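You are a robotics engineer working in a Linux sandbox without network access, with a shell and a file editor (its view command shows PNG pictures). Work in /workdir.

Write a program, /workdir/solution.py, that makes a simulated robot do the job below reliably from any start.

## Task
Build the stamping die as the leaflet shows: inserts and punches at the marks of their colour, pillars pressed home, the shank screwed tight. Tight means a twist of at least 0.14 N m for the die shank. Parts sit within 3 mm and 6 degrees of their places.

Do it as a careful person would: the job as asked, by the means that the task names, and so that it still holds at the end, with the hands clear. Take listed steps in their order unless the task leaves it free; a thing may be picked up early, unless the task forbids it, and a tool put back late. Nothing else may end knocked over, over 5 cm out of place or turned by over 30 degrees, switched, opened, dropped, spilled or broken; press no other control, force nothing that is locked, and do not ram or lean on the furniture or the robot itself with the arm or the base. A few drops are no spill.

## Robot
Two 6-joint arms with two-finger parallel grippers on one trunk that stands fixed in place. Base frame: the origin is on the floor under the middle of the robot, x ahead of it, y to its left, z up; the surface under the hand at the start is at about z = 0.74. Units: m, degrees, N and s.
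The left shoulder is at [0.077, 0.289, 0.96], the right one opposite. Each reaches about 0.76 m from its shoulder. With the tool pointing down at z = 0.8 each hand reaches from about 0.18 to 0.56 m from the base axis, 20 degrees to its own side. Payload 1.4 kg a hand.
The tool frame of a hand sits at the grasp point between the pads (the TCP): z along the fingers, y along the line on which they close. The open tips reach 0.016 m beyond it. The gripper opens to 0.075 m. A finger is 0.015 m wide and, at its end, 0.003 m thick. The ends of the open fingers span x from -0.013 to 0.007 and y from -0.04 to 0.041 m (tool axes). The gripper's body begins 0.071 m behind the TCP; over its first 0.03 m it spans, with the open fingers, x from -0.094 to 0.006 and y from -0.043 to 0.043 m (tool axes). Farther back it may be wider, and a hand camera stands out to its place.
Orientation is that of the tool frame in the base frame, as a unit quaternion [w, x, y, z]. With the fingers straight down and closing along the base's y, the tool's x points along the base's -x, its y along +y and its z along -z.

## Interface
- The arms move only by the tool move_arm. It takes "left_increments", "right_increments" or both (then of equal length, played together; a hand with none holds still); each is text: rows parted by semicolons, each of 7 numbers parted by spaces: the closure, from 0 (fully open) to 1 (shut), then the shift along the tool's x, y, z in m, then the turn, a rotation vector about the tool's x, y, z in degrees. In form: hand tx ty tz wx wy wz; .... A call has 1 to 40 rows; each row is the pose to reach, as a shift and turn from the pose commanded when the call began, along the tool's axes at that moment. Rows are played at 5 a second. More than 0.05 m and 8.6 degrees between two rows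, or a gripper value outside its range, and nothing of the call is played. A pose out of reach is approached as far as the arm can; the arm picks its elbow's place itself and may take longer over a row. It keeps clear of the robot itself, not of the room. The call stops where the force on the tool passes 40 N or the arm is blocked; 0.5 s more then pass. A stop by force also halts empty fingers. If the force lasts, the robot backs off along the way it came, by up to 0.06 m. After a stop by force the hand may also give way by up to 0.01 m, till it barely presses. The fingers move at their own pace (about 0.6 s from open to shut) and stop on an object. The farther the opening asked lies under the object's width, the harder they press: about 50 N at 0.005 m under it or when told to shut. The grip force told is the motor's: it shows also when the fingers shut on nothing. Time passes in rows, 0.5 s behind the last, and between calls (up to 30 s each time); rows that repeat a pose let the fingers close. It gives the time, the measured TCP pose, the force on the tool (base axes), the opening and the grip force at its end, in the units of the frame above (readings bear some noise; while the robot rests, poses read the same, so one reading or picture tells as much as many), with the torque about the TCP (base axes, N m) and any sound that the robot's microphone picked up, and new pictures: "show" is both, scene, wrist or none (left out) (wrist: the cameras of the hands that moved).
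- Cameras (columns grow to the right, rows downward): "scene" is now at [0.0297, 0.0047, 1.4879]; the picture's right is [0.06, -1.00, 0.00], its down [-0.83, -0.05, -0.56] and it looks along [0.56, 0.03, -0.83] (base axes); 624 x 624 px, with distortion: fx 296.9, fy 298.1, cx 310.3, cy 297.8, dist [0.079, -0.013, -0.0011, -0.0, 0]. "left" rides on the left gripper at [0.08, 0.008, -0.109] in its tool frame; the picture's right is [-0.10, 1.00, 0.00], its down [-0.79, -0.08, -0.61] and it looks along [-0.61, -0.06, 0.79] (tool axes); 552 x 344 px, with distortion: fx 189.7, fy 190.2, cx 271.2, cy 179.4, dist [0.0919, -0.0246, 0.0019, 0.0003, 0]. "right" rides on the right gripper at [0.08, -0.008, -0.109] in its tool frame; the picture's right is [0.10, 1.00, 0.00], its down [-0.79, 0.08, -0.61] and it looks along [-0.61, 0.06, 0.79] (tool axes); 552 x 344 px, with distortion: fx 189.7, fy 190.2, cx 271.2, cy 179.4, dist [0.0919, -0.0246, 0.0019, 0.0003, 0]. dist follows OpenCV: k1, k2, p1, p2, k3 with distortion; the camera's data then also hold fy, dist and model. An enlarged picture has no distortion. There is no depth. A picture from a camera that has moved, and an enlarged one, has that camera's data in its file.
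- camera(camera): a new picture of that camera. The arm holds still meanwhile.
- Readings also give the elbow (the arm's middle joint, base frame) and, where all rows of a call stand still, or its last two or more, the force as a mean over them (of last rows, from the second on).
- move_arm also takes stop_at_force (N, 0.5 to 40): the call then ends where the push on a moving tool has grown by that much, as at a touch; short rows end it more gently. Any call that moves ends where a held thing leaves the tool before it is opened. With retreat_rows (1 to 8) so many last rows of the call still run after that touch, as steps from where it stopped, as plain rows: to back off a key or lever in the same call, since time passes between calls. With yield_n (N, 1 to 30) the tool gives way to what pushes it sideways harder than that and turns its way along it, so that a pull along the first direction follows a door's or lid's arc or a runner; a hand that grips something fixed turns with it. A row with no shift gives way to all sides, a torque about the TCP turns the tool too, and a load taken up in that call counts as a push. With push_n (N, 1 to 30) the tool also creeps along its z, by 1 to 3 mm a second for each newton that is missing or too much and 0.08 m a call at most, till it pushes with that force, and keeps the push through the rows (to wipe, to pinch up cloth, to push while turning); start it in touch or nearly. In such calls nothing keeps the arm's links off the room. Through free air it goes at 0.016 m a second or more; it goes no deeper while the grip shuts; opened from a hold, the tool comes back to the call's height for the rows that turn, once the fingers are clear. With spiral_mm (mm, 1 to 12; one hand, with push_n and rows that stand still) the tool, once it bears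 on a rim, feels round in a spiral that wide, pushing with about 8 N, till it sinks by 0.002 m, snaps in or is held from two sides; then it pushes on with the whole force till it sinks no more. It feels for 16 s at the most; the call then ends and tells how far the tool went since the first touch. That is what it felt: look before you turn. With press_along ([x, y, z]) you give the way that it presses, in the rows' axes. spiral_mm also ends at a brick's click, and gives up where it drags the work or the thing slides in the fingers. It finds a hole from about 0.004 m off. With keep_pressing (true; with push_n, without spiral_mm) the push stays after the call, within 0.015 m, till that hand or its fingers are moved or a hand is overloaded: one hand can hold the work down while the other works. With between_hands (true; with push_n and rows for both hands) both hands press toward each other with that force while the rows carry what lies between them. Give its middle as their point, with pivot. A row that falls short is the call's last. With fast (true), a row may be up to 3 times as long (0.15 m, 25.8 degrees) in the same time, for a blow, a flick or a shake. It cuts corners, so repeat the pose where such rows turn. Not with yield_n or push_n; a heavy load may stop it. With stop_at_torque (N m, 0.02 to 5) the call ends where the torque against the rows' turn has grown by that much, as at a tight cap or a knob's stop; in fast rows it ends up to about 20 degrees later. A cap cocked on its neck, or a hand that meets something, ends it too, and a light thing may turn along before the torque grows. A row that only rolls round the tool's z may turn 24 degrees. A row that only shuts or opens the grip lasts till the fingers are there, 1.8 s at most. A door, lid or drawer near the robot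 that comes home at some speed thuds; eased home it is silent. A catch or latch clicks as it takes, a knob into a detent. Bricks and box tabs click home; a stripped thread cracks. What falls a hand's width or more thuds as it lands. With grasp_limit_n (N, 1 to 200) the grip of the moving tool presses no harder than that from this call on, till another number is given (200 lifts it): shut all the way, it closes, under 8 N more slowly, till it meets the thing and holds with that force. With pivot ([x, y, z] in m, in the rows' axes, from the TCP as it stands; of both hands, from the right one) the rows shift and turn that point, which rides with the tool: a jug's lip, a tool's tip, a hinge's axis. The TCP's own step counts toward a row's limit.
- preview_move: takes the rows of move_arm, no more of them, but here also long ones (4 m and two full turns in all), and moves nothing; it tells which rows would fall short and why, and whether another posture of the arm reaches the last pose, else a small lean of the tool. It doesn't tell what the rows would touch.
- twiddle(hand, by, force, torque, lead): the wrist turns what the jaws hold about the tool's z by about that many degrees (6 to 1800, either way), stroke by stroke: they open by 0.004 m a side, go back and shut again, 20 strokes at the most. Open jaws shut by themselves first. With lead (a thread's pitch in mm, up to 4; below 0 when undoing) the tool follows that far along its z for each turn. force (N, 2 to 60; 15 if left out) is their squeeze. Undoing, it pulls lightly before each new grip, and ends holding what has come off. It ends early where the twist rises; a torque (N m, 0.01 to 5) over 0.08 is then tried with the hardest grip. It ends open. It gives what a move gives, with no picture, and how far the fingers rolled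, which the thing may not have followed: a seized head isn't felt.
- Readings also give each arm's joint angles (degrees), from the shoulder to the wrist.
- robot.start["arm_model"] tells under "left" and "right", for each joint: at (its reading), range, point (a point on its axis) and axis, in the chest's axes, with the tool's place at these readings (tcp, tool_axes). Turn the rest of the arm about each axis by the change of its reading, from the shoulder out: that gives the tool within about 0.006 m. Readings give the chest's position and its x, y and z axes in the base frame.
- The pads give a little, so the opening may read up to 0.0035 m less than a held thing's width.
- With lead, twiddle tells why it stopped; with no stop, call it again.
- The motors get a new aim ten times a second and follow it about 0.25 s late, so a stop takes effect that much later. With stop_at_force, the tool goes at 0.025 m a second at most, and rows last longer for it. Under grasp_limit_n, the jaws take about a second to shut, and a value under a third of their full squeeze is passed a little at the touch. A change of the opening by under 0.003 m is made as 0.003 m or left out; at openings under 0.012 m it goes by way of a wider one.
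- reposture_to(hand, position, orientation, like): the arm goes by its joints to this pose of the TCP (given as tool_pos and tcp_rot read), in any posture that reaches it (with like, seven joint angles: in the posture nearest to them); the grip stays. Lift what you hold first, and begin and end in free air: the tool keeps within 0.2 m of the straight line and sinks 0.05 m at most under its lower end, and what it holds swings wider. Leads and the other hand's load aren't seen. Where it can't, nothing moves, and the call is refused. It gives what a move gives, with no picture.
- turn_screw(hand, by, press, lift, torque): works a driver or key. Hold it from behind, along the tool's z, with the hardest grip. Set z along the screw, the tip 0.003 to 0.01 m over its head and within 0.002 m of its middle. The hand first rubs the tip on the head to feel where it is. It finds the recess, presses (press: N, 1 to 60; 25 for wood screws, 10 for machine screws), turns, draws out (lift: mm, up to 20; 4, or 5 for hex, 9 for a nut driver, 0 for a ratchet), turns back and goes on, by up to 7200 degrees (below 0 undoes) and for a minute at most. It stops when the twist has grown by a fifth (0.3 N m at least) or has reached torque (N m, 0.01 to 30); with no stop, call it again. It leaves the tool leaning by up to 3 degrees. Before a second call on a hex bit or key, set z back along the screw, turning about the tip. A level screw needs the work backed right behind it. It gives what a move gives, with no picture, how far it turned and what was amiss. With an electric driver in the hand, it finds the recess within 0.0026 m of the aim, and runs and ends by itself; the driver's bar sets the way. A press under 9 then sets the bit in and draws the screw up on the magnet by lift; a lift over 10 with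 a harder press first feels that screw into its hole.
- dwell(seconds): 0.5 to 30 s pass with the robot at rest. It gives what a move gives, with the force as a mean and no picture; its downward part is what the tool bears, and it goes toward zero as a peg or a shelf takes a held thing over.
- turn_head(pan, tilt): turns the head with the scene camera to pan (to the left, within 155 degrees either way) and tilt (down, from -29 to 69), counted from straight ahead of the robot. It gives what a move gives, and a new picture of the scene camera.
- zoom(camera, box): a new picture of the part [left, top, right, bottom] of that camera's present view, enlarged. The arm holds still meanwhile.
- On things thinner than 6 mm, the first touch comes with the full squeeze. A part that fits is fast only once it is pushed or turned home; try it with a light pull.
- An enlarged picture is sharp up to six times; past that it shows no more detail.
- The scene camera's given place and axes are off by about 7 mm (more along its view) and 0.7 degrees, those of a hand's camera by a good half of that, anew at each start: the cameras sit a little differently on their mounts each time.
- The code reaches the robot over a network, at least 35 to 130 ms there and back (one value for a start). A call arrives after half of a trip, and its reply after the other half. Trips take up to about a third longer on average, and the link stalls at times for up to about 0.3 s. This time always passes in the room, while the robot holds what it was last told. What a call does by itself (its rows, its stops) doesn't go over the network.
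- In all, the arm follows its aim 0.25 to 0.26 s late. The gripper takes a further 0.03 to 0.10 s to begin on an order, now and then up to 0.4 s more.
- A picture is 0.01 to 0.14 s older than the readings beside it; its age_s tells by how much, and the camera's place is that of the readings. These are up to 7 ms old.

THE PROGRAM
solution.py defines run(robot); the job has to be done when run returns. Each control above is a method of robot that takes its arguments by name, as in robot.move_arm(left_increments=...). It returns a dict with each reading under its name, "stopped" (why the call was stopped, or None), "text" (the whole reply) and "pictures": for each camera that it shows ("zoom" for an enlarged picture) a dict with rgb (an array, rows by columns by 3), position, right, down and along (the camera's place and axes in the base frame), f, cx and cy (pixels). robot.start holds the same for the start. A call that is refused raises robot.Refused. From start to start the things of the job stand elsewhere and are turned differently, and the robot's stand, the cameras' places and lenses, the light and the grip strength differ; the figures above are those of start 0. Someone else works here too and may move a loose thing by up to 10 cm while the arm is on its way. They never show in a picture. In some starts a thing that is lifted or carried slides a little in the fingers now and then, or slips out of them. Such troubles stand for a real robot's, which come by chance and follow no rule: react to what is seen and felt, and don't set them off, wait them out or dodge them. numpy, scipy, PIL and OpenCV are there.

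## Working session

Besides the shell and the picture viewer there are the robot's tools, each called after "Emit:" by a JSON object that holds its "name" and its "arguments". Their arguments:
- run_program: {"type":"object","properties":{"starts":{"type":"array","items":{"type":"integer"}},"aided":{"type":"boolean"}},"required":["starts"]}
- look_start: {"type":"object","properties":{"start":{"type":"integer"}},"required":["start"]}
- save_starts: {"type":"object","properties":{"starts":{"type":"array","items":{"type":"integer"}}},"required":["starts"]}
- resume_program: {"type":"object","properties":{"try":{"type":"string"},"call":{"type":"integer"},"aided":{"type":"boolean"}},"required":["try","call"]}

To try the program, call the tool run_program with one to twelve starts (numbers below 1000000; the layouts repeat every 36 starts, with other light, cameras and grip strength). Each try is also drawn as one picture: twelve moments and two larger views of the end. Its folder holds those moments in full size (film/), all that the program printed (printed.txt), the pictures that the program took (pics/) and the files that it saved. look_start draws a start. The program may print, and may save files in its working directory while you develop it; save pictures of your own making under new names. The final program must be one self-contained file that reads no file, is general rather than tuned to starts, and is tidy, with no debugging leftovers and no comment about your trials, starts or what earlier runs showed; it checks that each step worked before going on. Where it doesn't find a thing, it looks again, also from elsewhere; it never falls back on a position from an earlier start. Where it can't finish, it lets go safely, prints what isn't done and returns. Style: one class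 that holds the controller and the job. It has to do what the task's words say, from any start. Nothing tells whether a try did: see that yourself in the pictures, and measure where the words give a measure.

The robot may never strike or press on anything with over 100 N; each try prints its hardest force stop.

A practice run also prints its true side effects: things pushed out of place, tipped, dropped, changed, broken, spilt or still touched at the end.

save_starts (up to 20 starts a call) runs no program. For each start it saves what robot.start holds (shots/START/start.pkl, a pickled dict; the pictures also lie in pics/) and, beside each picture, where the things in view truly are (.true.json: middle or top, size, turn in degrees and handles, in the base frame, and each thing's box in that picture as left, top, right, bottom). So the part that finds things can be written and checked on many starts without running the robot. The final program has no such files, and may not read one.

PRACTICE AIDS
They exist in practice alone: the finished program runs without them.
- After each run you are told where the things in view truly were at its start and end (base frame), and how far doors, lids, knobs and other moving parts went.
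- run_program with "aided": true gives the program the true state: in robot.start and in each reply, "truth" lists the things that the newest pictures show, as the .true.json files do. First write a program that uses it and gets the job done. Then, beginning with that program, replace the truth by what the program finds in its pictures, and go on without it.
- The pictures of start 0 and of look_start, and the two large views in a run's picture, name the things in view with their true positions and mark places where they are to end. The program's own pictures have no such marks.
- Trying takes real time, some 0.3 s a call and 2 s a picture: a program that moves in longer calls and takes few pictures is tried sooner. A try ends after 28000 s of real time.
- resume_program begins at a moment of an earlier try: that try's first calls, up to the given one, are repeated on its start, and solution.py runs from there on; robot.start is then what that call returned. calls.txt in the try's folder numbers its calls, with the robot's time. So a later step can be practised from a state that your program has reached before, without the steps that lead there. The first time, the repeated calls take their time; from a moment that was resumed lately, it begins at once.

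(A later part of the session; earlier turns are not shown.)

```bash
cd /workdir; cat src/a_geometry.py src/b_shapes.py src/c_vision.py
```

```text
"""Builds the stamping die shown on the leaflet. Lengths are in mm, angles in degrees, forces in N."""

import itertools
from contextlib import suppress
from types import SimpleNamespace as Record

import cv2
import numpy as np
from scipy.optimize import least_squares, linear_sum_assignment
from scipy.spatial import ConvexHull
from scipy.spatial.transform import Rotation

inv = np.linalg.inv
norm = np.linalg.norm
TABLE = 740.0
UP = np.array([0.0, 0.0, 1.0])


# ---------------------------------------------------------------- poses (4 x 4, or stacks of them)

def motion(vector):
    """The pose made of a shift and a rotation vector."""
    vector = np.asarray(vector, float)
    flat = vector.reshape(-1, 6)
    pose = np.tile(np.eye(4), (len(flat), 1, 1))
    pose[:, :3, :3] = Rotation.from_rotvec(np.radians(flat[:, 3:])).as_matrix()
    pose[:, :3, 3] = flat[:, :3]
    return pose.reshape(vector.shape[:-1] + (4, 4))


def vector_of(pose):
    """The inverse of motion."""
    spin = Rotation.from_matrix(pose[..., :3, :3].reshape(-1, 3, 3)).as_rotvec()
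    return np.concatenate([pose[..., :3, 3], np.degrees(spin).reshape(pose.shape[:-2] + (3,))], -1)


def at(x=0.0, y=0.0, z=0.0, roll=0.0, pitch=0.0, yaw=0.0):
    """A shift and a turn about one of the axes."""
    return motion(np.stack(np.broadcast_arrays(x, y, z, roll, pitch, yaw), -1))


def carry(pose, points):
    return np.asarray(points, float) @ np.swapaxes(pose[..., :3, :3], -1, -2) + pose[..., None, :3, 3]


def heading(pose):
    return np.degrees(np.arctan2(pose[1, 0], pose[0, 0]))


def unit(vectors):
    return vectors / np.maximum(norm(vectors, axis=-1, keepdims=True), 1e-9)


# ---------------------------------------------------------------- arm kinematics

SHOULDERS = {"left": np.array([60.0, 300.0, 960.0]), "right": np.array([60.0, -300.0, 960.0])}
JOINT_LOW = np.array([-140, -84, 24, -84, -80, -113])
JOINT_HIGH = np.array([140, 114, 170, 84, 80, 113])
JOINT_AXES = (2, 1, 1, 1, 0, 2)
LINKS = np.array([[0, 0, 0], [20, 0, 0], [0, 0, 264], [-60, 0, 245], [0, 0, 74], [0, 0, 0], [44, 0, 166.3]])


def frames(hand, joints):
    """The frames of the six joints and, last, of the tool."""
    joints = np.asarray(joints, float)
    chain = [at(*SHOULDERS[hand])]
    for index, axis in enumerate(JOINT_AXES):
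        step = np.zeros(joints.shape)
        step[..., :3], step[..., 3 + axis] = LINKS[index], joints[..., index]
        chain.append(chain[-1] @ motion(step))
    return chain[1:] + [chain[-1] @ at(*LINKS[-1])]


def forward(hand, joints):
    return frames(hand, joints)[-1]


def inverse(hand, pose):
    """Joint angles for tool poses, elbow up; NaN where the arm is too short."""
    across, along = pose[..., :3, 0], pose[..., :3, 2]
    wrist = pose[..., :3, 3] - pose[..., :3, :3] @ LINKS[-1] - SHOULDERS[hand]
    swing = np.arctan2(wrist[..., 1], wrist[..., 0])
    outward = np.stack([np.cos(swing), np.sin(swing), 0 * swing], -1)
    pitch = np.arctan2((along * outward).sum(-1), -along[..., 2])
    radius = np.hypot(wrist[..., 0], wrist[..., 1]) - LINKS[1, 0] - LINKS[4, 2] * np.sin(pitch)
    height = wrist[..., 2] + LINKS[4, 2] * np.cos(pitch)
    upper, fore, span = LINKS[2, 2], norm(LINKS[3]), np.hypot(radius, height)
    with np.errstate(invalid="ignore"):
        lift = np.arctan2(radius, height) - np.arccos((upper**2 + span**2 - fore**2) / (2 * upper * span))
        elbow = np.arccos((span**2 - upper**2 - fore**2) / (2 * upper * fore)) - np.arctan2(*LINKS[3, ::2])
        lean = -np.arcsin((along * np.cross(UP, outward)).sum(-1))
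    back = -outward * np.cos(pitch)[..., None] - UP * np.sin(pitch)[..., None]
    roll = np.arctan2((np.cross(back, across) * along).sum(-1), (back * across).sum(-1))
    return np.degrees(np.stack([swing, lift, elbow, np.pi - pitch - lift - elbow, lean, roll], -1))


def slack(joints):
    """The distance to the nearest joint limit; negative beyond it or out of reach."""
    return np.nan_to_num(np.minimum(joints - JOINT_LOW, JOINT_HIGH - joints).min(-1), nan=-99)


def jacobian(hand, joints):
    """Shift of the tool (mm) and its turn (rad) for each radian of each joint."""
    chain = frames(hand, joints)
    axes = np.stack([frame[..., :3, axis] for frame, axis in zip(chain, JOINT_AXES)], -2)
    arms = np.stack([chain[-1][..., :3, 3] - frame[..., :3, 3] for frame in chain[:-1]], -2)
    return np.concatenate([np.cross(axes, arms), axes], -1)


def pointing(yaw, tilt):
    """Fingers down, closing across the heading yaw, and leaning forward by tilt."""
    return at(yaw=yaw) @ at(pitch=180 - np.asarray(tilt, float))


def backed(poses, heights):
    """Tool poses drawn up by heights: along the fingers if that leads away from the trunk, else straight."""
    way = poses[..., :3, 2] / poses[..., 2:3, 2]
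    way = np.where((way[..., :1] > 0) & (poses[..., :1, 3] < 280), way, UP)
    return at(*np.moveaxis(way * np.asarray(heights, float)[..., None], -1, 0)) @ poses


# ---------------------------------------------------------------- shapes
# A shape has convex solids (to hide things and to collide with), edges (point, direction)
# and spots of known colour (point, normal, colour). Its origin is the middle of its underside.

COLOURS = ("table", "red", "yellow", "blue", "grey", "black", "bronze", "any")


def outline(length, width, radius, z=0.0, centre=(0, 0)):
    """The corners of a rounded rectangle; a circle where the radius is half the width."""
    arc = np.radians(np.linspace(0, 90, 9 if radius > 4.5 else 3))
    quarters = [np.c_[sx * (length / 2 - radius) + radius * np.cos(arc + k * np.pi / 2),
                      sy * (width / 2 - radius) + radius * np.sin(arc + k * np.pi / 2), 0 * arc]
                for k, (sx, sy) in enumerate([(1, 1), (-1, 1), (-1, -1), (1, -1)])]
    return np.vstack(quarters) + [*centre, z]


def trace(corners, step):
    """Points and directions at even steps round a closed polygon."""
    sides = np.roll(corners, -1, 0) - corners
    ends = np.cumsum(norm(sides, axis=1))
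    count = max(int(ends[-1] / step), 8)
    way = (np.arange(count) + 0.5) * ends[-1] / count
    side = np.searchsorted(ends, way)
    directions = unit(sides[side])
    return np.c_[corners[side] + sides[side] - directions * (ends[side] - way)[:, None], directions]


def solid(corners, crisp=True):
    """A convex body; its silhouette is a usable edge if it is crisp."""
    planes = np.unique(ConvexHull(corners).equations.round(3), axis=0)
    if len(planes) > 18:
        angles = np.arange(16) * np.pi / 8
        normals = np.vstack([np.c_[np.cos(angles), np.sin(angles), 0 * angles], UP, -UP])
        planes = np.c_[normals, -(corners @ normals.T).max(0)]
    return Record(solids=[Record(corners=corners, planes=planes, crisp=crisp)])


def rim(length, width, radius, z, centre=(0, 0), density=1):
    return Record(edges=[trace(outline(length, width, radius, z, centre), (1.0 + length / 60) / density)])


def spots(colour, length, width, radius, z, centre=(0, 0), facing=0):
    """A ring of spots on a level face, or on one that faces outward (1) or inward (-1)."""
    ring = trace(outline(length, width, radius, z, centre), (length + width) / 12 + 1)
    normals = facing * np.cross(ring[:, 3:], UP) if facing else np.tile(UP, (len(ring), 1))
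    return Record(spots=[np.c_[ring[:, :3], normals, np.full(len(ring), COLOURS.index(colour))]])


def join(*pieces, rest=np.eye(4)):
    """One shape of several; rest is where its upright frame is, if it lies."""
    return Record(rest=rest, **{key: [item for piece in pieces for item in getattr(piece, key, [])]
                                for key in ("solids", "edges", "spots")})


def block(length, width, radius, low, high, top=None, side=None, bevel=0.0, centre=(0, 0), crisp=True):
    """An upright prism with the colours of its top and sides; bare metal sides have none."""
    face = (length - 2 * bevel, width - 2 * bevel, max(radius - bevel, 0))
    corners = [outline(*face, high, centre)] + [outline(length, width, radius, z, centre) for z in (low, high - bevel)]
    inset = min(width / 10, 2.5)
    pieces = [solid(np.vstack(corners), crisp)]
    if top:
        pieces.append(spots(top, face[0] - 2 * inset, face[1] - 2 * inset, max(face[2] - inset, 0), high, centre))
    if side:
        pieces += [spots(side, length, width, radius, low + (high - low) * share, centre, 1) for share in (0.25, 0.75)]
    return join(*pieces)


def patch(colour, length, width, z, centre):
    return join(rim(length, width, 0.8, z, centre), spots(colour, length * 0.7, width * 0.4, 0, z, centre))


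def halo(length, width, radius, high, gap=3.0):
    """The table that shows round a thing: beyond its top and before its foot."""
    ring = (length + 2 * gap, width + 2 * gap, radius + gap)
    return join(spots("table", *ring, high, facing=-1), spots("table", *ring, 0, facing=1))


STATIONS = (-39, -13, 13, 39)
MARKS = ("red", "yellow", "blue", "grey")
MARK_ROW = -37.1
POSTS = (-66, 66)
SLOTS = (-22.1, 22.1)
RACK_TOP = 32
RACK_PLACES = (-126, -84, -42, 0, 42, 84, 126)
FINGER = np.array([(15, -6.7, 2.7), (-12.2, -26.3, 7.5), (-40, -46, 19), (-68, -66, 25)])  # z, back edge, thickness


def plate(colour, thickness, mouth, openings, side=None):
    return join(block(166, 56, 4, 0, thickness, colour, side, crisp=bool(side)), rim(165.4, 55.4, 4, thickness),
                *[rim(mouth, mouth, mouth / 2, thickness, (x, 0)) for x in POSTS], *openings, halo(166, 56, 4, thickness))


def insert(colour):
    return join(block(21, 25, 1.2, 0, 17, crisp=False), block(21.3, 25.3, 1.2, 17, 25, side=colour, bevel=0.7),
                *[patch(colour, 19, 5.3, 25, (0, y)) for y in (-8.9, 8.9)], halo(21, 25, 1.2, 25))


def punch(colour):
    return join(block(9, 13, 1, 6, 55, crisp=False), block(15.1, 19.1, 1, 55, 67, colour, colour, bevel=0.3),
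                rim(14.6, 18.6, 1, 67))


def fingers(opening):
    """Both fingers in the tool's frame, each a thin tip, a thick root and a foot, with their outlines."""
    pieces = []
    for side in (-1, 1):
        def corner(level, back, outer):
            z, rear, thickness = FINGER[level]
            return [rear if back else 6, side * (opening / 2 + outer * thickness), z]

        for levels in ((0, 1), (1, 2, 3)):
            pieces.append(solid(np.array([corner(*key) for key in itertools.product(levels, (0, 1), (0, 1))]), False))
        pieces.append(block(94, 21, 0, -68, -48, centre=(-41, side * (opening / 2 + 10.5)), crisp=False))
        line = [corner(*key) for key in ((1, 1, 0), (0, 1, 0), (0, 0, 0), (0, 0, 1), (1, 0, 1), (2, 0, 1))]
        pieces.append(Record(edges=[trace(np.array(line + line[-2:0:-1]), 2.0)]))
    return join(*pieces)


def wedge(half_width, *profile):
    return solid(np.array([(x, y, z) for x, z in profile for y in (-half_width, half_width)], float))


def leaflet():
    """A board that leans back from its lower edge, with the prop behind it."""
    board = at(pitch=-60)
    corners = np.vstack([carry(board, outline(305, 428, 0, 0, (152.5, 0))), outline(170, 428, 0, 0, (85, 0))])
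    paper = carry(board, trace(outline(60, 420, 0, 0, (34, 0)), 20)[:, :3])
    table = [(-6, y, 0) for y in range(-200, 201, 20)] + [(x, y, 0) for x in range(0, 40, 5) for y in (-222, 222)]
    marks = [np.c_[points, np.tile([*UP, COLOURS.index(colour)], (len(points), 1))]
             for points, colour in ((paper, "grey"), (table, "table"))]
    return join(solid(corners), Record(spots=marks))


def skin(shape, step):
    """Points all over the surfaces of a shape's solids, about a step apart."""
    points = []
    for piece in shape.solids:
        for triangle in piece.corners[ConvexHull(piece.corners).simplices]:
            count = int(np.ptp(triangle, axis=0).max() / step) + 1
            shares = [(i, j, count - i - j) for i in range(count + 1) for j in range(count + 1 - i)]
            points.append(np.array(shares) / count @ triangle)
    points = np.vstack(points)
    return points[np.unique(np.round(points / (0.7 * step)), axis=0, return_index=True)[1]]


def moved(shape, pose):
    """The shape with all its points and directions taken to the pose."""
    def carried(rows):
        return np.c_[carry(pose, rows[:, :3]), rows[:, 3:6] @ pose[:3, :3].T, rows[:, 6:]]

    return Record(edges=[carried(rows) for rows in shape.edges], spots=[carried(rows) for rows in shape.spots], solids=[
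        Record(corners=carry(pose, piece.corners), planes=piece.planes @ inv(pose), crisp=piece.crisp) for piece in shape.solids])


def toppled(shape, turn, hold):
    """A shape of prisms that lies turned, with its origin under the point to hold."""
    pieces = [Record(edges=shape.edges, spots=[rows for rows in shape.spots if rows[0, 6]])]
    for piece in shape.solids:
        _, foot, head = np.split(piece.corners, 3)
        ribs = list(np.stack([foot, head], 1)[1::3]) if len(foot) == 12 else []
        pieces.append(Record(solids=[Record(corners=piece.corners, planes=piece.planes, crisp=not ribs)],
                             edges=[trace(line, 2.0 if len(line) == 2 else 1.3) for line in [foot, head] + ribs]))
    corners = carry(turn, np.vstack([piece.corners for piece in shape.solids]))
    rest = at(*-carry(turn, [hold])[0, :2], -corners[:, 2].min()) @ turn
    pieces = [moved(join(*pieces), rest)]
    for piece in pieces[0].solids:
        low, high = piece.corners.min(0), piece.corners.max(0)
        pieces.append(spots("any", *(high - low)[:2] * [0.85, 0.3], 0, high[2] - 1, (low + high)[:2] / 2))
    corners = np.vstack([piece.corners for piece in pieces[0].solids])
    low, high = corners.min(0), corners.max(0)
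    pieces.append(moved(join(halo(*(high - low)[:2], 0, high[2])), at(*(low + high)[:2] / 2)))
    return join(*pieces, rest=rest)


def clearance(points, bodies, enough=25.0):
    """The smallest gap between the points and the bodies, up to enough."""
    points = points.reshape(-1, 3)
    gap = enough
    for shape, pose in bodies:
        corners = carry(pose, np.vstack([piece.corners for piece in shape.solids]))
        near = points[points[:, 2] < corners[:, 2].max() + enough]
        near = carry(inv(pose), near[((near > corners.min(0) - enough) & (near < corners.max(0) + enough)).all(1)])
        for piece in shape.solids:
            gap = (near @ piece.planes[:, :3].T + piece.planes[:, 3]).max(1).min(initial=gap)
    return gap


PUNCH_SLOTS = [rim(11.3, 15.3, 1.2, 10, (x, 0)) for x in STATIONS]
SHAPES = {
    "shoe": join(block(196, 92, 4, 0, 24, "grey", crisp=False), rim(195.3, 91.2, 4, 24), halo(196, 92, 4, 24),
                 *[rim(23, 27.2, 2, 24, (x, 0)) for x in STATIONS],
                 *[rim(102.2, 12.3, 2, 24, (0, y)) for y in SLOTS],
                 *[rim(15.8, 15.8, 7.9, 24, (x, 0)) for x in POSTS],
                 *[rim(15.8, 8.9, 0.8, 24, (x, MARK_ROW)) for x in STATIONS]),
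    "rack": join(block(294, 30, 1.5, 4, RACK_TOP, "grey", "grey", bevel=0.5), block(294, 46, 2, 0, 4), halo(294, 46, 2, 4)),
    "leaflet": leaflet(),
< truncated lines 318-348 >
...180), (0, 0, 5), 28, "lying bush", 15),
    "lying pillar": fall("pillar", at(pitch=-90), (0, 0, 96), 14),
    "lying shank": fall("shank", at(pitch=-99), (0, 0, 39), 20),
}
for mark in MARKS:
    FALLS |= {
        f"{mark} insert on its face": fall(f"{mark} insert", at(pitch=-90), (0, 0, 14), 25),
        f"{mark} insert on its side": fall(f"{mark} insert", at(pitch=-90) @ at(yaw=90), (0, 0, 14), 21),
        f"upturned {mark} insert": fall(f"{mark} insert", at(pitch=180), (0, 0, 10), 25, f"{mark} insert on its face", 180),
        f"{mark} punch on its face": fall(f"{mark} punch", at(pitch=-86.5), (0, 0, 64), 19),
        f"{mark} punch on its side": fall(f"{mark} punch", at(pitch=-86.5) @ at(yaw=90), (0, 0, 64), 15),
    }
SHAPES |= {name: toppled(SHAPES[way.kind], way.turn, way.hold) for name, way in FALLS.items()}
HEADINGS = {"leaflet": range(-40, 41, 5), "rack": range(-120, -59, 5), "shoe": range(0, 360, 15), "spring": [0], "bush": [0],
            **{name: range(0, way.symmetry, 15) for name, way in FALLS.items()}}
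PALM = join(block(100, 92, 10, -130, -69, centre=(-44, 0)), block(76, 76, 38, -205, -130, centre=(-44, 0)),
            wedge(22, (66, -96), (98, -109), (98, -122), (75, -145), (6, -140), (6, -112)))
PALM_SKIN = skin(PALM, 12)
CROSSBAR = block(244, 880, 5, 805, 852, centre=(42, 0)), at()
# The robot refuses poses in which this hull of the hand enters this hull of the trunk.
HULL = skin(join(solid(np.array([(x, side * y, z) for z, y, back in ((13, 38, -6), (-12, 42, -26), (-48, 58, -52))
                                 for x in (2, back) for side in (-1, 1)], float)),
                 block(86, 116, 1, -110, -48, centre=(-41, 0)), block(66, 66, 33, -205, -110, centre=(-44, 0)),
                 wedge(4, (70, -105), (90, -110), (71, -142), (20, -115))), 12)
TRUNK = join(wedge(445, (-80, 785), (165, 785), (171, 791), (171, 860), (165, 866), (-80, 866)),
             *[block(160, 160, 80, 869, 1015, centre=shoulder[:2]) for shoulder in SHOULDERS.values()]), at()
# ---------------------------------------------------------------- vision
# A view has a picture, the camera's pose and its pinhole figures. A body is (shape, pose).

def project(view, points):
    local = (points - view.pose[:3, 3]) @ view.pose[:3, :3]
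    return view.centre + view.focal * local[..., :2] / np.maximum(local[..., 2:], 1.0)


def inside(view, pixels, border=0):
    return ((pixels >= border) & (pixels <= np.array(view.rgb.shape[1::-1]) - 1 - border)).all(-1)


def read_maps(maps, layers, pixels):
    columns, rows = np.moveaxis((pixels + 0.5).astype(np.int32), -1, 0)
    return maps[layers, rows.clip(0, maps.shape[1] - 1), columns.clip(0, maps.shape[2] - 1)]


def colour_maps(image):
    """How much each pixel looks like each of COLOURS, from 0 to 1."""
    hue, saturation, value = cv2.split(cv2.cvtColor(image, cv2.COLOR_RGB2HSV))

    def above(values, low, high):
        return np.clip((values - low) / (high - low), 0, 1)

    def tint(middle, width):
        return above(np.abs((hue - middle + 180) % 360 - 180), width + 8, width) * above(saturation, 0.28, 0.42)

    green = image[..., 1][(tint(160, 22) > 0.5) & (value > 50)]
    level = np.median(green) if green.size > 0.05 * hue.size else 110.0
    lit = above(value / level, 0.42, 0.58)
    table = tint(160, 24) * above(value / level, 0.3, 0.45)
    return np.stack([table, tint(357, 14) * above(value, 25, 45), tint(50, 8) * above(value / level, 0.7, 1.0),
                     tint(214, 16) * lit, above(saturation, 0.36, 0.22) * lit, 1 - lit,
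                     tint(45, 25) * above(value, 15, 30), 1 - table])


def edge_maps(image):
    """Edge strength for eight directions of the edge's normal."""
    dx, dy = (cv2.Sobel(image, cv2.CV_32F, *order, scale=1 / 8) for order in ((1, 0), (0, 1)))
    xx, xy, yy = (np.einsum("ijk,ijk->ij", a, b) for a, b in ((dx, dx), (dx, dy), (dy, dy)))
    turns = [(float(np.cos(angle)), float(np.sin(angle))) for angle in np.arange(8) * np.pi / 8]
    maps = [np.tanh(np.sqrt(np.abs(c * c * xx + 2 * c * s * xy + s * s * yy)) / 11) for c, s in turns]
    return [np.maximum(maps[k] - 0.7 * maps[k - 4], 0) for k in range(8)]


def hidden(points, eye, bodies, margin):
    """Which points lie behind one of the bodies, grown by the margin."""
    blocked = np.zeros(len(points), bool)
    for shape, pose in bodies:
        local = carry(inv(pose), np.vstack([points, eye]))
        for piece in shape.solids:
            heights = local @ piece.planes[:, :3].T + piece.planes[:, 3] - margin
            start, rise = heights[:-1], heights[-1] - heights[:-1]
            crossing = -start / np.where(np.abs(rise) < 1e-9, 1e-9, rise)
            entry = np.where(rise <= -1e-9, crossing, 0).max(1, initial=0)
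            blocked |= entry < np.where(rise > -1e-9, crossing, 1).min(1, initial=1)
    return blocked


def cover(view, bodies, grow=2):
    """The pixels that the bodies take up."""
    mask = np.zeros(view.rgb.shape[:2], np.uint8)
    for shape, pose in bodies:
        for piece in shape.solids:
            corners = carry(pose, piece.corners)
            depths = (corners - view.pose[:3, 3]) @ view.pose[:3, 2] - 20
            ahead, behind = corners[depths > 0], corners[depths <= 0]
            shares = depths[depths > 0][:, None] / (depths[depths > 0][:, None] - depths[depths <= 0])
            cuts = ahead[:, None] + shares[..., None] * (behind - ahead[:, None])
            if len(ahead):
                pixels = project(view, np.vstack([ahead, cuts.reshape(-1, 3)]))
                cv2.fillConvexPoly(mask, cv2.convexHull(pixels.round().astype(np.int32)), 1)
    return cv2.dilate(mask, np.ones((2 * grow + 1,) * 2, np.uint8)) > 0


def visible_edges(view, bodies, others):
    """Points and directions of the bodies' rims and silhouettes that the view shows."""
    found = []
    for shape, pose in bodies:
        edges = list(shape.edges)
        for piece in shape.solids:
            if piece.crisp:
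                pixels = project(view, carry(pose, piece.corners)).astype(np.float32)
                hull = piece.corners[cv2.convexHull(pixels, returnPoints=False)[:, 0]]
                edges.append(trace(hull, 1.0 + np.ptp(hull, axis=0).max() / 60))
        found += [np.c_[carry(pose, edge[:, :3]), edge[:, 3:] @ pose[:3, :3].T] for edge in edges]
    edges = np.vstack(found)
    edges = edges[inside(view, project(view, edges[:, :3]), 4)]
    eye = view.pose[:3, 3]
    return edges[~hidden(edges[:, :3], eye, bodies, -0.45) & ~hidden(edges[:, :3], eye, others, 0.8)]


def linearise(view, edges, pivot):
    """The edges' pixels and normals, and how the pixels follow a small motion about the pivot."""
    pixels = project(view, edges[:, :3])
    normals = unit(project(view, edges[:, :3] + 0.1 * edges[:, 3:]) - pixels)[:, ::-1] * [-1, 1]
    moved = project(view, carry(pivot @ motion(0.01 * np.eye(6)) @ inv(pivot), edges[:, :3]))
    return pixels, normals, (moved - pixels) / 0.01


def nearest_edges(image, pixels, normals, width):
    """The offset along each normal to the most likely edge, and that edge's strength."""
    offsets = np.linspace(-2.5, 2.5, 41) * width
    along = normals[:, None, ::-1] * [-1, 1]

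    def profile(shift):
        grid = pixels[:, None] + (offsets + shift)[:, None] * normals[:, None]
        return sum(cv2.remap(image, (grid + k * along).astype(np.float32), None, cv2.INTER_LINEAR,
                             borderMode=cv2.BORDER_REPLICATE) for k in (-1, 0, 1)) / 3

    slope = norm(profile(1) - profile(-1), axis=2) / 2
    before, middle, after = slope[:, :-2], slope[:, 1:-1], slope[:, 2:]
    peaks = np.tanh(middle / 10) * ((middle >= before) & (middle > after))
    best = np.arange(len(pixels)), (peaks * np.exp(-0.5 * (offsets[1:-1] / width) ** 2)).argmax(1)
    bend = np.maximum(2 * middle - before - after, 1e-6)[best]
    between = np.clip(0.5 * (after - before)[best] / bend, -0.5, 0.5)
    return offsets[1:-1][best[1]] + between * (offsets[1] - offsets[0]), peaks[best]


def align(view, bodies, others, pivot, spread):
    """Moves the bodies as one, about the pivot and within the spread, onto the picture's edges.

    Gives that move, the share of their edges that the picture bears out, and the information gained.
    """
    spread = np.asarray(spread, float)
    best = Record(move=np.eye(4), support=0.0, merit=-np.inf, information=np.zeros((6, 6)))
    edges = visible_edges(view, bodies, others)
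    if len(edges) < 12:
        return best
    scale = view.focal / np.median(norm(edges[:, :3] - view.pose[:3, 3], axis=1))
    pixels, normals, slopes = linearise(view, edges[::len(edges) // 250 + 1], pivot)
    layers = np.round(np.arctan2(normals[:, 1], normals[:, 0]) * 8 / np.pi).astype(int) % 8
    random = np.random.default_rng(0)
    stray = np.sqrt(np.mean(np.sum((spread[:, None] * (slopes * normals).sum(2)) ** 2, 0)))
    guesses = random.normal(size=(3000, 6))
    corner = np.maximum(pixels.min(0) - 5 * stray - 8, 0).astype(int)
    end = (pixels.max(0) + 5 * stray + 8).astype(int)
    for step in (0.4, 0.25, 0.15, 0.08):
        blur = max(0.4 * step * stray, 0.3 * scale, 1.0)
        maps = np.stack([cv2.GaussianBlur(layer[corner[1]:end[1], corner[0]:end[0]], (0, 0), blur) for layer in view.edges])
        scores = read_maps(maps, layers, pixels - corner + np.tensordot(guesses * spread, slopes, 1)).mean(1)
        leaders = guesses[np.argsort(-scores * np.exp(-0.006 * (guesses**2).sum(1)))[:30]]
        guesses = np.vstack([leaders, np.repeat(leaders, 40, 0) + step * random.normal(size=(1200, 6))])
    noise = np.hypot(0.4, 0.15 * scale)
    for state in (guesses[0] * spread, np.zeros(6)):
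        for count, width in enumerate(np.array([4, 3, 2.2, 1.6, 1.6, 1.6]) * noise):
            move = pivot @ motion(state) @ inv(pivot)
            if count in (0, 3):
                edges = visible_edges(view, [(shape, move @ pose) for shape, pose in bodies], others)
                rest = np.c_[carry(inv(move), edges[:, :3]), edges[:, 3:] @ move[:3, :3]]
            if len(rest) < 12:
                break
            edges = np.c_[carry(move, rest[:, :3]), rest[:, 3:] @ move[:3, :3].T]
            pixels, normals, slopes = linearise(view, edges, move @ pivot)
            slopes = (slopes * normals).sum(2).T
            offsets, strength = nearest_edges(view.smooth, pixels, normals, width)
            change = np.zeros(6)
            for _ in range(3):
                weights = strength / (1 + ((offsets - slopes @ change) / (0.6 * width)) ** 2) ** 2
                weights *= min(1.0, 8 / np.sqrt(len(edges)) / 2.5) / noise**2
                information = slopes.T * weights @ slopes
                change = np.linalg.solve(information + np.diag(spread**-2),
                                         slopes.T @ (weights * offsets) - state / spread**2)
            state = vector_of(motion(state) @ motion(change))
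        else:
            support = np.mean(strength * np.exp(-0.5 * ((offsets - slopes @ change) / (1.5 * noise)) ** 2))
            merit = support - 0.004 * np.sum((state / spread) ** 2)
            if merit > best.merit:
                best = Record(move=pivot @ motion(state) @ inv(pivot), support=support, merit=merit,
                              information=information)
    return best


def likeness(view, maps, shape, poses):
    """How well the colours in the picture suit the shape at each pose, from 0 to 1."""
    marks = np.vstack(shape.spots)
    points = carry(poses, marks[:, :3])
    normals = marks[:, 3:6] @ np.swapaxes(poses[..., :3, :3], -1, -2)
    facing = (normals * (view.pose[:3, 3] - points)).sum(-1) > 0
    pixels, colours = project(view, points), marks[:, 6].astype(int)
    values = np.where(inside(view, pixels), read_maps(maps, colours, pixels), 0.4)
    groups = (colours[:, None] == np.unique(colours)).astype(float)
    shares = ((values * facing) @ groups + 0.25) / (facing @ groups + 0.5)
    return np.exp(np.log(shares).mean(-1))


def masked_maps(view, others):
    """Colour maps that say nothing either way where other things are."""
    maps = view.colours.copy()
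    maps[:, cover(view, others)] = 0.4
    return maps


def match(view, maps, kind, pose, others, spread):
    """Aligns a kind of part with the view, starting from a pose, and rates it by its edges and colours."""
    fit = align(view, [(SHAPES[kind], pose)], others, pose, spread)
    fit.kind, fit.pose = kind, fit.move @ pose
    fit.merit = fit.support + likeness(view, maps, SHAPES[kind], fit.pose) * (fit.support > 0.28)
    return fit


def main_colour(kind):
    colours = np.vstack(SHAPES[kind].spots)[:, 6].astype(int)
    return np.bincount(colours[colours > 0]).argmax()


def search(view, maps, kind, low, high, level=TABLE):
    """Likely poses, best first, of a kind of part that stands at a level between two corners."""
    shape = SHAPES[kind]
    marks = np.vstack(shape.spots)
    own = marks[marks[:, 6] > 0]
    length, width = np.ptp(own[:, :2], axis=0)
    step = np.clip(min(length, width) / 4, 4.0, 14.0)
    places = np.stack(np.meshgrid(*[np.arange(a, b, step) for a, b in zip(low, high)]), -1).reshape(-1, 2)
    middle = project(view, np.c_[places, np.full(len(places), level + own[:, 2].mean())])
    scale = view.focal / norm(view.pose[:3, 3] - [*places.mean(0), level])
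    window = int(np.clip(width, 16, 90) * scale) + 1
    near = cv2.blur(np.float32(maps[main_colour(kind)] > 0.5), (window, window))
    places = places[inside(view, middle) & (read_maps(near[None], 0, middle) > 0.12)]
    if not len(places):
        return []

    def rate(poses, layers=maps):
        return np.concatenate([likeness(view, layers, shape, poses[k:k + 500]) for k in range(0, len(poses), 500)])

    states = np.vstack([np.c_[places, np.full(len(places), yaw)] for yaw in HEADINGS.get(kind, range(0, 180, 15))])
    poses = at(states[:, 0], states[:, 1], level, yaw=states[:, 2])
    brush = np.ones((int((step + length / 16) * scale) | 1,) * 2, np.uint8)
    scores, seeds = rate(poses, np.stack([0.7 * cv2.dilate(layer, brush) + 0.3 * layer for layer in maps])), []
    apart, least = max(2.5 * step, length / 4), 0.7 * scores.max()
    while len(seeds) < 30 and scores.max() > least:
        seeds.append(poses[scores.argmax()])
        scores[(np.abs(states - states[scores.argmax()]) < [apart, apart, 38]).all(1)] = 0
    seeds, random = np.array(seeds), np.random.default_rng(0)
    spread = np.array([max(step, length / 6), max(step, width / 6), 0, 0, 0, 15])
    for share in (0.8, 0.6, 0.8, 0.4, 0.6, 0.3, 0.15, 0.06):
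        steps = share * spread * random.normal(size=(60, 6)) * (random.random((60, 6)) < 0.6)
        trials = seeds[:, None] @ motion(np.vstack([np.zeros(6), steps]))
        scores = rate(trials.reshape(-1, 4, 4)).reshape(len(seeds), -1)
        seeds = trials[np.arange(len(seeds)), scores.argmax(1)]
    order = np.argsort(-scores.max(1))
    return list(zip(scores.max(1)[order], seeds[order]))
```

```bash
cd /workdir; sed -n 192,232p src/b_shapes.py; cat src/d_robot.py
```

```text
                 *[rim(102.2, 12.3, 2, 24, (0, y)) for y in SLOTS],
                 *[rim(15.8, 15.8, 7.9, 24, (x, 0)) for x in POSTS],
                 *[rim(15.8, 8.9, 0.8, 24, (x, MARK_ROW)) for x in STATIONS]),
    "rack": join(block(294, 30, 1.5, 4, RACK_TOP, "grey", "grey", bevel=0.5), block(294, 46, 2, 0, 4), halo(294, 46, 2, 4)),
    "leaflet": leaflet(),
    "guide": join(block(100, 10, 0.5, 0, 28, "black", "black"), rim(99.6, 9.6, 0.5, 28), halo(100, 10, 0, 28),
                  *[rim(0.2, 9.6, 0, 28, (x, 0)) for x in (-49.7, 49.7)]),
    "pillar": join(block(14, 14, 7, 0, 116, side="any", bevel=2), rim(10, 10, 5, 116, density=2),
                   rim(13.8, 13.8, 6.9, 0, density=2)),
    "stripper": plate("grey", 10, 17, PUNCH_SLOTS),
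    "holder": plate("black", 10, 23.5, PUNCH_SLOTS, "black"),
    "top plate": plate("blue", 14, 17, [rim(12.8, 12.8, 6.4, 14)], "blue"),
    "spring": join(block(25.5, 25.5, 12.75, 0, 32, "red", "red"), rim(15.2, 15.2, 7.6, 32), halo(26, 26, 13, 32)),
    "bush": join(block(28, 28, 14, 0, 3.5, "bronze"), block(21, 21, 10.5, 3.5, 22, "bronze", bevel=1.2),
                 rim(15.4, 15.4, 7.7, 22), rim(28, 28, 14, 3.5), halo(28, 28, 14, 3.5)),
    "shank": join(block(10, 10, 5, 0, 11, crisp=False), block(27.5, 27.5, 13.75, 11, 26, side="black"),
                  block(20, 20, 10, 26, 48, bevel=1.5), rim(17, 17, 8.5, 48)),
    **{colour + " insert": insert(colour) for colour in MARKS},
    **{colour + " punch": punch(colour) for colour in MARKS},
}


def fall(kind, turn, hold, width, after=None, symmetry=360):
    """A way in which a part may lie after a fall, with the point and the width to hold it by.

    A quarter turn that takes its x axis down makes it the kind after; by default it then stands upright.
    """
    return Record(kind=kind, turn=turn, hold=hold, width=width, after=after or kind, symmetry=symmetry)


FALLS = {
    "guide on its side": fall("guide", at(roll=90), (0, 0, 14), 28, "guide on end", 180),
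    "guide on end": fall("guide", at(yaw=180) @ at(pitch=90), (0, 0, 14), 10, symmetry=180),
    "lying spring": fall("spring", at(pitch=-90), (0, 0, 16), 26, symmetry=180),
    "lying bush": fall("bush", at(pitch=-101), (0, 0, 16), 21),
    "upturned bush": fall("bush", at(pitch=180), (0, 0, 5), 28, "lying bush", 15),
    "lying pillar": fall("pillar", at(pitch=-90), (0, 0, 96), 14),
    "lying shank": fall("shank", at(pitch=-99), (0, 0, 39), 20),
}
for mark in MARKS:
    FALLS |= {
# ---------------------------------------------------------------- the robot and the job

STIFFNESS = np.array([80.0, 80.0, 80.0, 10.0, 10.0, 10.0])  # N m for each radian
FRICTION = np.array([0.2, 0.38, 0.22, 0.2, 0.2, 0.15])  # degrees that a joint stays behind its aim
OPEN = 75.0
SLACK = 4.0  # how much wider than a part the fingers open to let go
APPROACH = 50.0  # how far above a part the hand stops to look
HOVER = 16.0  # how far over a rim a held part stops for a look, at least
DRAW = 50.0  # how far a part is drawn up out of the rack
ANY_TILT = range(-35, 56, 5)
RIGHTING = ((50, 0), (-40, 180))  # tilts and skews of grips that leave room for a quarter turn
HOPS = ((0, 0), (1.7, 0), (-1.7, 0), (0, 1.3), (0, -1.3), (3.4, 0), (-3.4, 0), (2, 1.5), (2, -1.5), (-2, 1.5), (-2, -1.5))
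PRESS = (18, 23, 28, 33)  # the pushes tried on a pillar
RESTING = (3, 3, 3, 0.4, 0.4, 4)  # how far a thing on the table may be from a rough match
SCENE_SPREAD = (3, 3, 5, 0.7, 0.7, 3)
ARM_SPREAD = (3, 3, 2, 0.3, 0.6, 0.1, *[2.0] * 6, 1.5, 1.5, 1.5, 0.4, 0.4, 0.4)  # errors of base, joints and tool
BASE_LEAN = (0, 0, 0, 0, -0.9, 0)
BENCH = (124, -620), (820, 850)
GRID = 5.0
TRIES = 8
STRIDE = 10.0
TRAIL = 105.0  # how far behind the hole a towed plate has its pivot
RACKED = {"pillar": 5, **{colour + " punch": 5 for colour in MARKS}, "shank": 23}  # heights of their lower ends
PLATES = ("stripper", "top plate", "holder")
LOOSE = (*PLATES, "guide", "guide", "spring", "spring", "bush", "bush", *(colour + " insert" for colour in MARKS))
ORDER = (*(colour + " insert" for colour in MARKS), "guide", "guide", "pillar", "pillar", "stripper", "spring", "spring",
         "bush", "bush", "holder", *(colour + " punch" for colour in MARKS), "top plate", "shank")


def handling(width, height, depth, seat=0, rims=(), symmetry=180, weight=0.0, push=4.0, proud=3.5,
             tilts=range(-10, 26, 5), skews=(0,), leans=(0,), short=0):
    """How a kind of part is gripped and fitted.

    The fingers close on its width and reach down from its top by depth. It rests at the height seat
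    above the bench, or by up to proud above that, and on its way down it has to pass rims at the given heights.
    It is let go so far short of its seat. Set down with one of the leans, it still comes to stand.
    """
    return Record(width=width, height=height, depth=depth, seat=seat, rims=rims, weight=weight, push=push,
                  proud=proud, tilts=tilts, skews=(0, 180) if symmetry == 360 else skews, leans=leans, short=short,
                  rise=max(rims, default=seat) - seat + max(HOVER, 0.75 * depth), turns=np.arange(0, 360, symmetry))


def fallen_handling(name):
    way = FALLS[name]
    middle = carry(SHAPES[name].rest, [way.hold])[0, 2]
    reach = min(7, middle - 1.5)
    return handling(way.width, middle + reach, 2 * reach, symmetry=way.symmetry, weight=HANDLING[way.kind].weight,
                    short=10 * ("punch" in name))


HANDLING = {
    "shoe": handling(32, 24, 10, symmetry=360),
    "guide": handling(10, 28, 7, 8, (24,), weight=1.6),
    "pillar": handling(14, 116, 34, 8, (24,), 15, 1.4, 9),
    "stripper": handling(56, 10, 8.5, 36, (124,), weight=5.8),
    "spring": handling(26, 32, 15, 46, (124,), 15, 0.4, 2),
    "bush": handling(21, 22, 12, 78, (124,), 15, 0.4, 2, leans=(0, -12, 12)),
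    "holder": handling(56, 10, 8.5, 82, (124, 100), weight=5.8),
    "top plate": handling(56, 14, 11, 104, (124,), weight=2.8),
    "shank": handling(27.5, 48, 33, 107, (118,), 15, 1.3, proud=8, tilts=[0]),
    **{colour + " insert": handling(25, 25, 8, 8, (24,), weight=0.5, skews=(0, 90)) for colour in MARKS},
    **{colour + " punch": handling(19, 67, 10, 37, (92, 46), weight=0.7) for colour in MARKS},
}
HANDLING |= {name: fallen_handling(name) for name in FALLS}


def read_pose(position, matrix):
    left, _, right = np.linalg.svd(matrix)
    pose = at(*1000 * np.asarray(position))
    pose[:3, :3] = left @ right
    return pose


def camera_pose(picture):
    return read_pose(picture["position"], np.transpose([picture["right"], picture["down"], picture["along"]]))


def make_view(rgb, pose, focal, centre, **more):
    smooth = cv2.GaussianBlur(rgb.astype(np.float32), (0, 0), 0.7)
    return Record(rgb=rgb, smooth=smooth, colours=colour_maps(smooth), edges=edge_maps(smooth),
                  pose=pose, focal=focal, centre=np.asarray(centre), **more)


def read_bench(layer, points):
    """The values of a map of the bench at these points."""
    return read_maps(layer[None], 0, ((points[..., :2] - BENCH[0]) / GRID)[..., ::-1])


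def body(part):
    return SHAPES[part.kind], part.pose


def corners_of(bodies):
    return np.vstack([carry(pose, piece.corners) for shape, pose in bodies for piece in shape.solids])


def upright(pose):
    """A frame at the same place and heading whose z is vertical."""
    return at(*pose[:3, 3], yaw=heading(pose))


def grounded(pose, view):
    """The pose slid along the line of sight until it stands flat on the table."""
    sight = pose[:3, 3] - view.pose[:3, 3]
    return at(*(pose[:3, 3] + sight * (TABLE - pose[2, 3]) / sight[2]), yaw=heading(pose))


class Part:
    """A thing on the bench; its state is fixed, loose, propped on other things, racked, stuck short of its seat, or fitted.

    Its kind is its name, or the way it lies if it has fallen over. Its pose is None while it is lost.
    """

    def __init__(self, name, pose=None, state="loose"):
        self.name, self.kind, self.pose, self.state = name, name, pose, state
        self.seat, self.home, self.last = None, pose, None

    def lose(self, last):
        self.pose, self.last, self.state = None, last, "loose"

    def kinds(self):
        """The ways it can lie about."""
        return [self.name] * (self.name not in RACKED) + [kind for kind, way in FALLS.items() if way.kind == self.name]

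    def draw(self):
        """How far it has to go straight up to come free."""
        return {"racked": DRAW, "stuck": HANDLING[self.kind].rise, "propped": 25}.get(self.state, 12)


class Trouble(Exception):
    """A step did not work."""


def grips(kind, tilt, skew=0):
    """The tool's poses in a part's frame, one for each turn that leaves the part the same."""
    how, lean = HANDLING[kind], np.radians(tilt)
    pads = how.height - how.depth + how.depth / 2 * np.cos(lean) + 6.4 * abs(np.sin(lean))
    return at(z=pads) @ pointing(how.turns + skew, tilt) @ at(z=how.depth / 2 - FINGER[0, 0])


def strain(joints):
    """How awkward a posture is; infinite where the arm cannot take it."""
    margins = np.nan_to_num(np.minimum(joints - JOINT_LOW, JOINT_HIGH - joints), nan=-99)
    cost = (np.clip(1 - margins / [20, 15, 30, 15, 30, 15], 0, 1) ** 2).sum(-1) * 2 + (joints[..., 5] / 250) ** 2
    return np.where(margins.min(-1) > 2, cost, np.inf)


def tight(loads):
    """Whether the twists felt while screwing (N m) show a tight screw."""
    return loads[-1] >= 0.4 or min(loads[-4:]) >= 0.22


def eased(count):
    """Shares of a way, with a gentle start and end."""
    share = np.arange(1, count + 1) / count
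    return share - 0.6 * np.sin(2 * np.pi * share) / (2 * np.pi)


class DieBuilder:
    """Finds the parts, learns the errors of arms and cameras, and builds the die step by step."""

    def __init__(self, robot):
        self.robot = robot
        self.reading = robot.start
        self.lenses = {name: {key: value for key, value in picture.items() if key != "rgb"} | {"size": picture["rgb"].shape[1::-1]}
                       for name, picture in robot.start["pictures"].items()}
        self.scene_error = np.eye(4)
        self.scene_pose = camera_pose(self.lenses["scene"])
        self.arms = {}
        for hand in SHOULDERS:
            mount = inv(self.read_tool(hand)) @ camera_pose(self.lenses[hand])
            self.arms[hand] = Record(mount=mount, eye=mount, base=np.eye(4), offsets=np.zeros(6), tip=np.eye(4),
                                     aim=self.joints(hand), lag=np.zeros(6), trim=np.zeros(6), force=np.zeros(3),
                                     lost=False, opening=OPEN, held=None, grip=None, span=None)
        self.parts = [Part("leaflet", state="fixed"), Part("rack", state="fixed"), *(Part(kind) for kind in ("shoe", *LOOSE))]
        self.rack, self.shoe = self.parts[1:3]
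        self.shoe.seat = np.eye(4)
        self.sightings = []
        self.stations = {}
        self.mat, self.clutter = None, None
        self.heard = ""
        self.failures = 0
        self.random = np.random.default_rng(0)

    # ---- where the hands are

    def read_tool(self, hand):
        matrix = Rotation.from_quat(np.roll(self.reading[hand + "_tcp_rot"], -1)).as_matrix()
        return read_pose(self.reading[hand + "_tool_pos"], matrix)

    def joints(self, hand):
        return inverse(hand, self.read_tool(hand))

    def tool(self, hand, joints=None):
        """The true pose of the tool at these joint readings, by default the present ones."""
        arm = self.arms[hand]
        return arm.base @ forward(hand, (self.joints(hand) if joints is None else joints) + arm.offsets) @ arm.tip

    def joints_for(self, hand, pose):
        arm = self.arms[hand]
        return inverse(hand, inv(arm.base) @ pose @ inv(arm.tip)) - arm.offsets

    def nearest_hand(self, pose):
        return min(self.arms, key=lambda hand: norm(pose[:3, 3] - SHOULDERS[hand]))

    def width(self, hand):
        return 1000 * self.reading[hand + "_opening"]

    # ---- moving

    def play(self, hand, aims, **options):
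        """Sends joint aims as rows."""
        arm = self.arms[hand]
        for first in range(0, len(aims), 24):
            chunk = np.asarray(aims[first:first + 24])
            steps = vector_of(inv(forward(hand, arm.aim)) @ forward(hand, chunk)) * [1e-3, 1e-3, 1e-3, 1, 1, 1]
            text = ";".join(" ".join(f"{value:.6f}" for value in (1 - arm.opening / OPEN, *step)) for step in steps)
            self.reading = self.robot.move_arm(**{hand + "_increments": text}, **options)
            arm.aim = chunk[-1]
            self.heard += self.reading.get("heard") or ""
            if self.reading["stopped"] or "out of reach" in self.reading["text"]:
                arm.aim, arm.force, arm.lost = self.joints(hand), np.zeros(3), True
                raise Trouble(self.reading["stopped"] or "a move fell short")

    def regain(self, hand):
        """Makes the arm's aim known again after a call that ended early or moved the arm by itself."""
        arm, pose = self.arms[hand], self.read_tool(hand)
        try:
            self.reading = self.robot.reposture_to(hand=hand, position=list(pose[:3, 3] / 1000), orientation=list(
                np.roll(Rotation.from_matrix(pose[:3, :3]).as_quat(), 1)))
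        except self.robot.Refused:
            return
        arm.aim, arm.lost = inverse(hand, pose), False

    def give(self, hand, joints, force):
        """How far the joints give while the tool exerts this force."""
        torque = (jacobian(hand, joints)[..., :3] * np.asarray(force)[..., None, :]).sum(-1) / 1000
        return np.degrees(torque / STIFFNESS)

    def follow(self, hand, path, force=None, free=True):
        """Takes the joints along a path, allowing for friction and for the force that the tool is to exert."""
        arm = self.arms[hand]
        force = arm.force if force is None else np.asarray(force, float)
        place, lags = self.joints(hand), []
        for joints in path:
            moving = np.abs(joints - place) > 0.1
            arm.lag = np.where(moving, np.sign(joints - place) * FRICTION, arm.lag)
            place = np.where(moving, joints, place)
            lags.append(arm.lag + arm.trim)
        forces = np.linspace(arm.force, force, len(path) + 1)[1:]
        arm.force = force
        self.play(hand, self.limited(hand, path + self.give(hand, path, forces) + lags))
        if free and self.tool(hand)[2, 3] < self.tool(hand, path[-1])[2, 3] + 8:
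            arm.trim = np.clip(arm.trim + 0.35 * (path[-1] - self.joints(hand)), -1.5, 1.5)

    def limited(self, hand, aims):
        """The aims, with more put in wherever a step would be too long for one row."""
        aims = np.vstack([self.arms[hand].aim, aims])
        poses = forward(hand, aims)
        steps = vector_of(inv(poses[:-1]) @ poses[1:])
        counts = np.maximum(norm(steps[:, :3], axis=1) / 45, norm(steps[:, 3:], axis=1) / 6.5).astype(int) + 1
        return np.vstack([np.linspace(a, b, count + 1)[1:] for a, b, count in zip(aims, aims[1:], counts)])

    def line(self, hand, start, goal, pace):
        """Joints along a straight way of the tool, at so many mm a row."""
        way = vector_of(inv(start) @ goal)
        count = int(max(norm(way[:3]), 6 * norm(way[3:])) / pace) + 2
        return self.joints_for(hand, start @ motion(eased(count)[:, None] * way))

    def glide(self, hand, goal, pace=8.0, force=None, free=True):
        path = self.line(hand, self.tool(hand), goal, pace)
        if slack(path).min() < -4:
            raise Trouble("a straight move leaves the arm's reach")
        self.follow(hand, path, force, free)

    def miss(self, hand, goal, point=(0, 0, 0)):
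        """How far a point that rides with the tool is from where the goal would have it."""
        return (carry(self.tool(hand), [point]) - carry(goal, [point]))[0]

    def set_opening(self, hand, opening):
        arm = self.arms[hand]
        arm.opening = float(np.clip(opening, 0, OPEN))
        self.play(hand, [arm.aim])

    # ---- keeping clear

    def obstacles(self, *leave_out):
        """The bodies of all things whose place is known, but for those in the hands."""
        leave_out += tuple(arm.held for arm in self.arms.values())
        return [body(part) for part in self.parts if part.pose is not None and part not in leave_out]

    def hand_skin(self, hand, opening=None):
        """Points all over the hand and what it holds, or over the empty hand at some opening."""
        arm = self.arms[hand]
        if opening is None and arm.held:
            return np.vstack([self.hand_skin(hand, arm.span), carry(arm.grip, skin(SHAPES[arm.held.kind], 7))])
        return np.vstack([PALM_SKIN, skin(fingers(arm.opening if opening is None else opening), 5)])

    def routes(self, hand, start, goal):
        """Joint paths from start to goal, from the direct one to ones that draw up and in at both ends."""
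        def drawn(joints, rise):
            pose = self.tool(hand, joints)
            inward = unit((SHOULDERS[hand] - pose[:3, 3]) * [1, 1, 0])
            shifts = at(*(np.arange(0, 200, 20)[:, None] * inward).T)[:, None]
            options = self.joints_for(hand, shifts @ [backed(pose, rise), at(z=rise) @ pose]).reshape(-1, 6)
            return next((option for option in options if slack(option) > 3), joints - [0, rise / 8, 0, 0, 0, 0])

        low = min(self.tool(hand, joints)[2, 3] for joints in (start, goal))
        for height in (None, low + 40, low + 80, 915, 955, 1000, 1050):
            stops = [start, goal]
            if height:
                stops[1:1] = [drawn(joints, max(height - self.tool(hand, joints)[2, 3], 0)) for joints in stops]
            lengths = np.cumsum([0] + [np.abs((b - a) * [1, 1, 0.8, 0.6, 0.6, 0.6]).max() + 1e-3 for a, b in zip(stops, stops[1:])])
            way = eased(int(lengths[-1] / 2.6) + 2) * lengths[-1]
            yield np.transpose([np.interp(way, lengths, column) for column in np.transpose(stops)])

    def room(self, hand, joints, points, obstacles, floor=TABLE, push=0.0):
        """The least gap that the hand's points and the forearm keep at these joints, also while pushing down."""
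        arm = self.arms[hand]
        chain = arm.base @ np.array(frames(hand, np.atleast_2d(joints) + arm.offsets))
        cloud = carry(chain[-1] @ arm.tip, points)
        forearm = carry(chain[2], np.linspace([-60, 0, 60], LINKS[3], 8))
        aims = forward(hand, joints + self.give(hand, joints, -push * UP) if push else joints)
        return min(clearance(cloud, obstacles), clearance(cloud[:, len(PALM_SKIN):], [CROSSBAR]),
                   clearance(forearm, obstacles, 65) - 40, clearance(carry(aims, HULL), [TRUNK]) + min(self.failures, 3),
                   cloud[..., 2].min() - floor, cloud[:, :len(PALM_SKIN), 2].min() - TABLE)

    def travel(self, hand, goal):
        """Goes to a pose through free air."""
        if self.arms[hand].lost:
            self.regain(hand)
        start, end = self.joints(hand), self.joints_for(hand, goal)
        if slack(end) < -2:
            raise Trouble("a pose is out of reach")
        points, obstacles = self.hand_skin(hand), self.obstacles()
        wanted = min(18, 0.8 * self.room(hand, np.array([start, end]), points, obstacles))
        best, widest = None, -np.inf
        for path in self.routes(hand, start, end):
            room = self.room(hand, path, points, obstacles)
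            if room > widest:
                best, widest = path, room
            if room >= wanted:
                break
        if widest < min(wanted, 2):
            raise Trouble("there is no free way to a pose")
        self.follow(hand, best)
        if norm(self.miss(hand, goal)) > 22:
            raise Trouble("the hand is held up on its way")

    def withdraw(self, hand):
        """Draws the hand up until it is clear of everything, as far as the arm reaches."""
        points, obstacles = self.hand_skin(hand), self.obstacles()
        poses = backed(self.tool(hand), np.arange(20, 150, 10))
        goal = None
        for pose, joints in zip(poses, self.joints_for(hand, poses)):
            if slack(joints) < 0:
                break
            goal = pose
            if self.room(hand, joints, points, obstacles) > 14:
                break
        if goal is not None:
            self.glide(hand, goal, free=False)

    def use(self, working):
        """Takes the other hands out of the way and out of the scene camera's view."""
        for hand, shoulder in SHOULDERS.items():
            side = np.sign(shoulder[1])
            goal = at(130, side * 590, 1000) @ pointing(side * 50, 0)
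            if hand != working and norm(self.miss(hand, goal)) > 50:
                self.travel(hand, goal)
```

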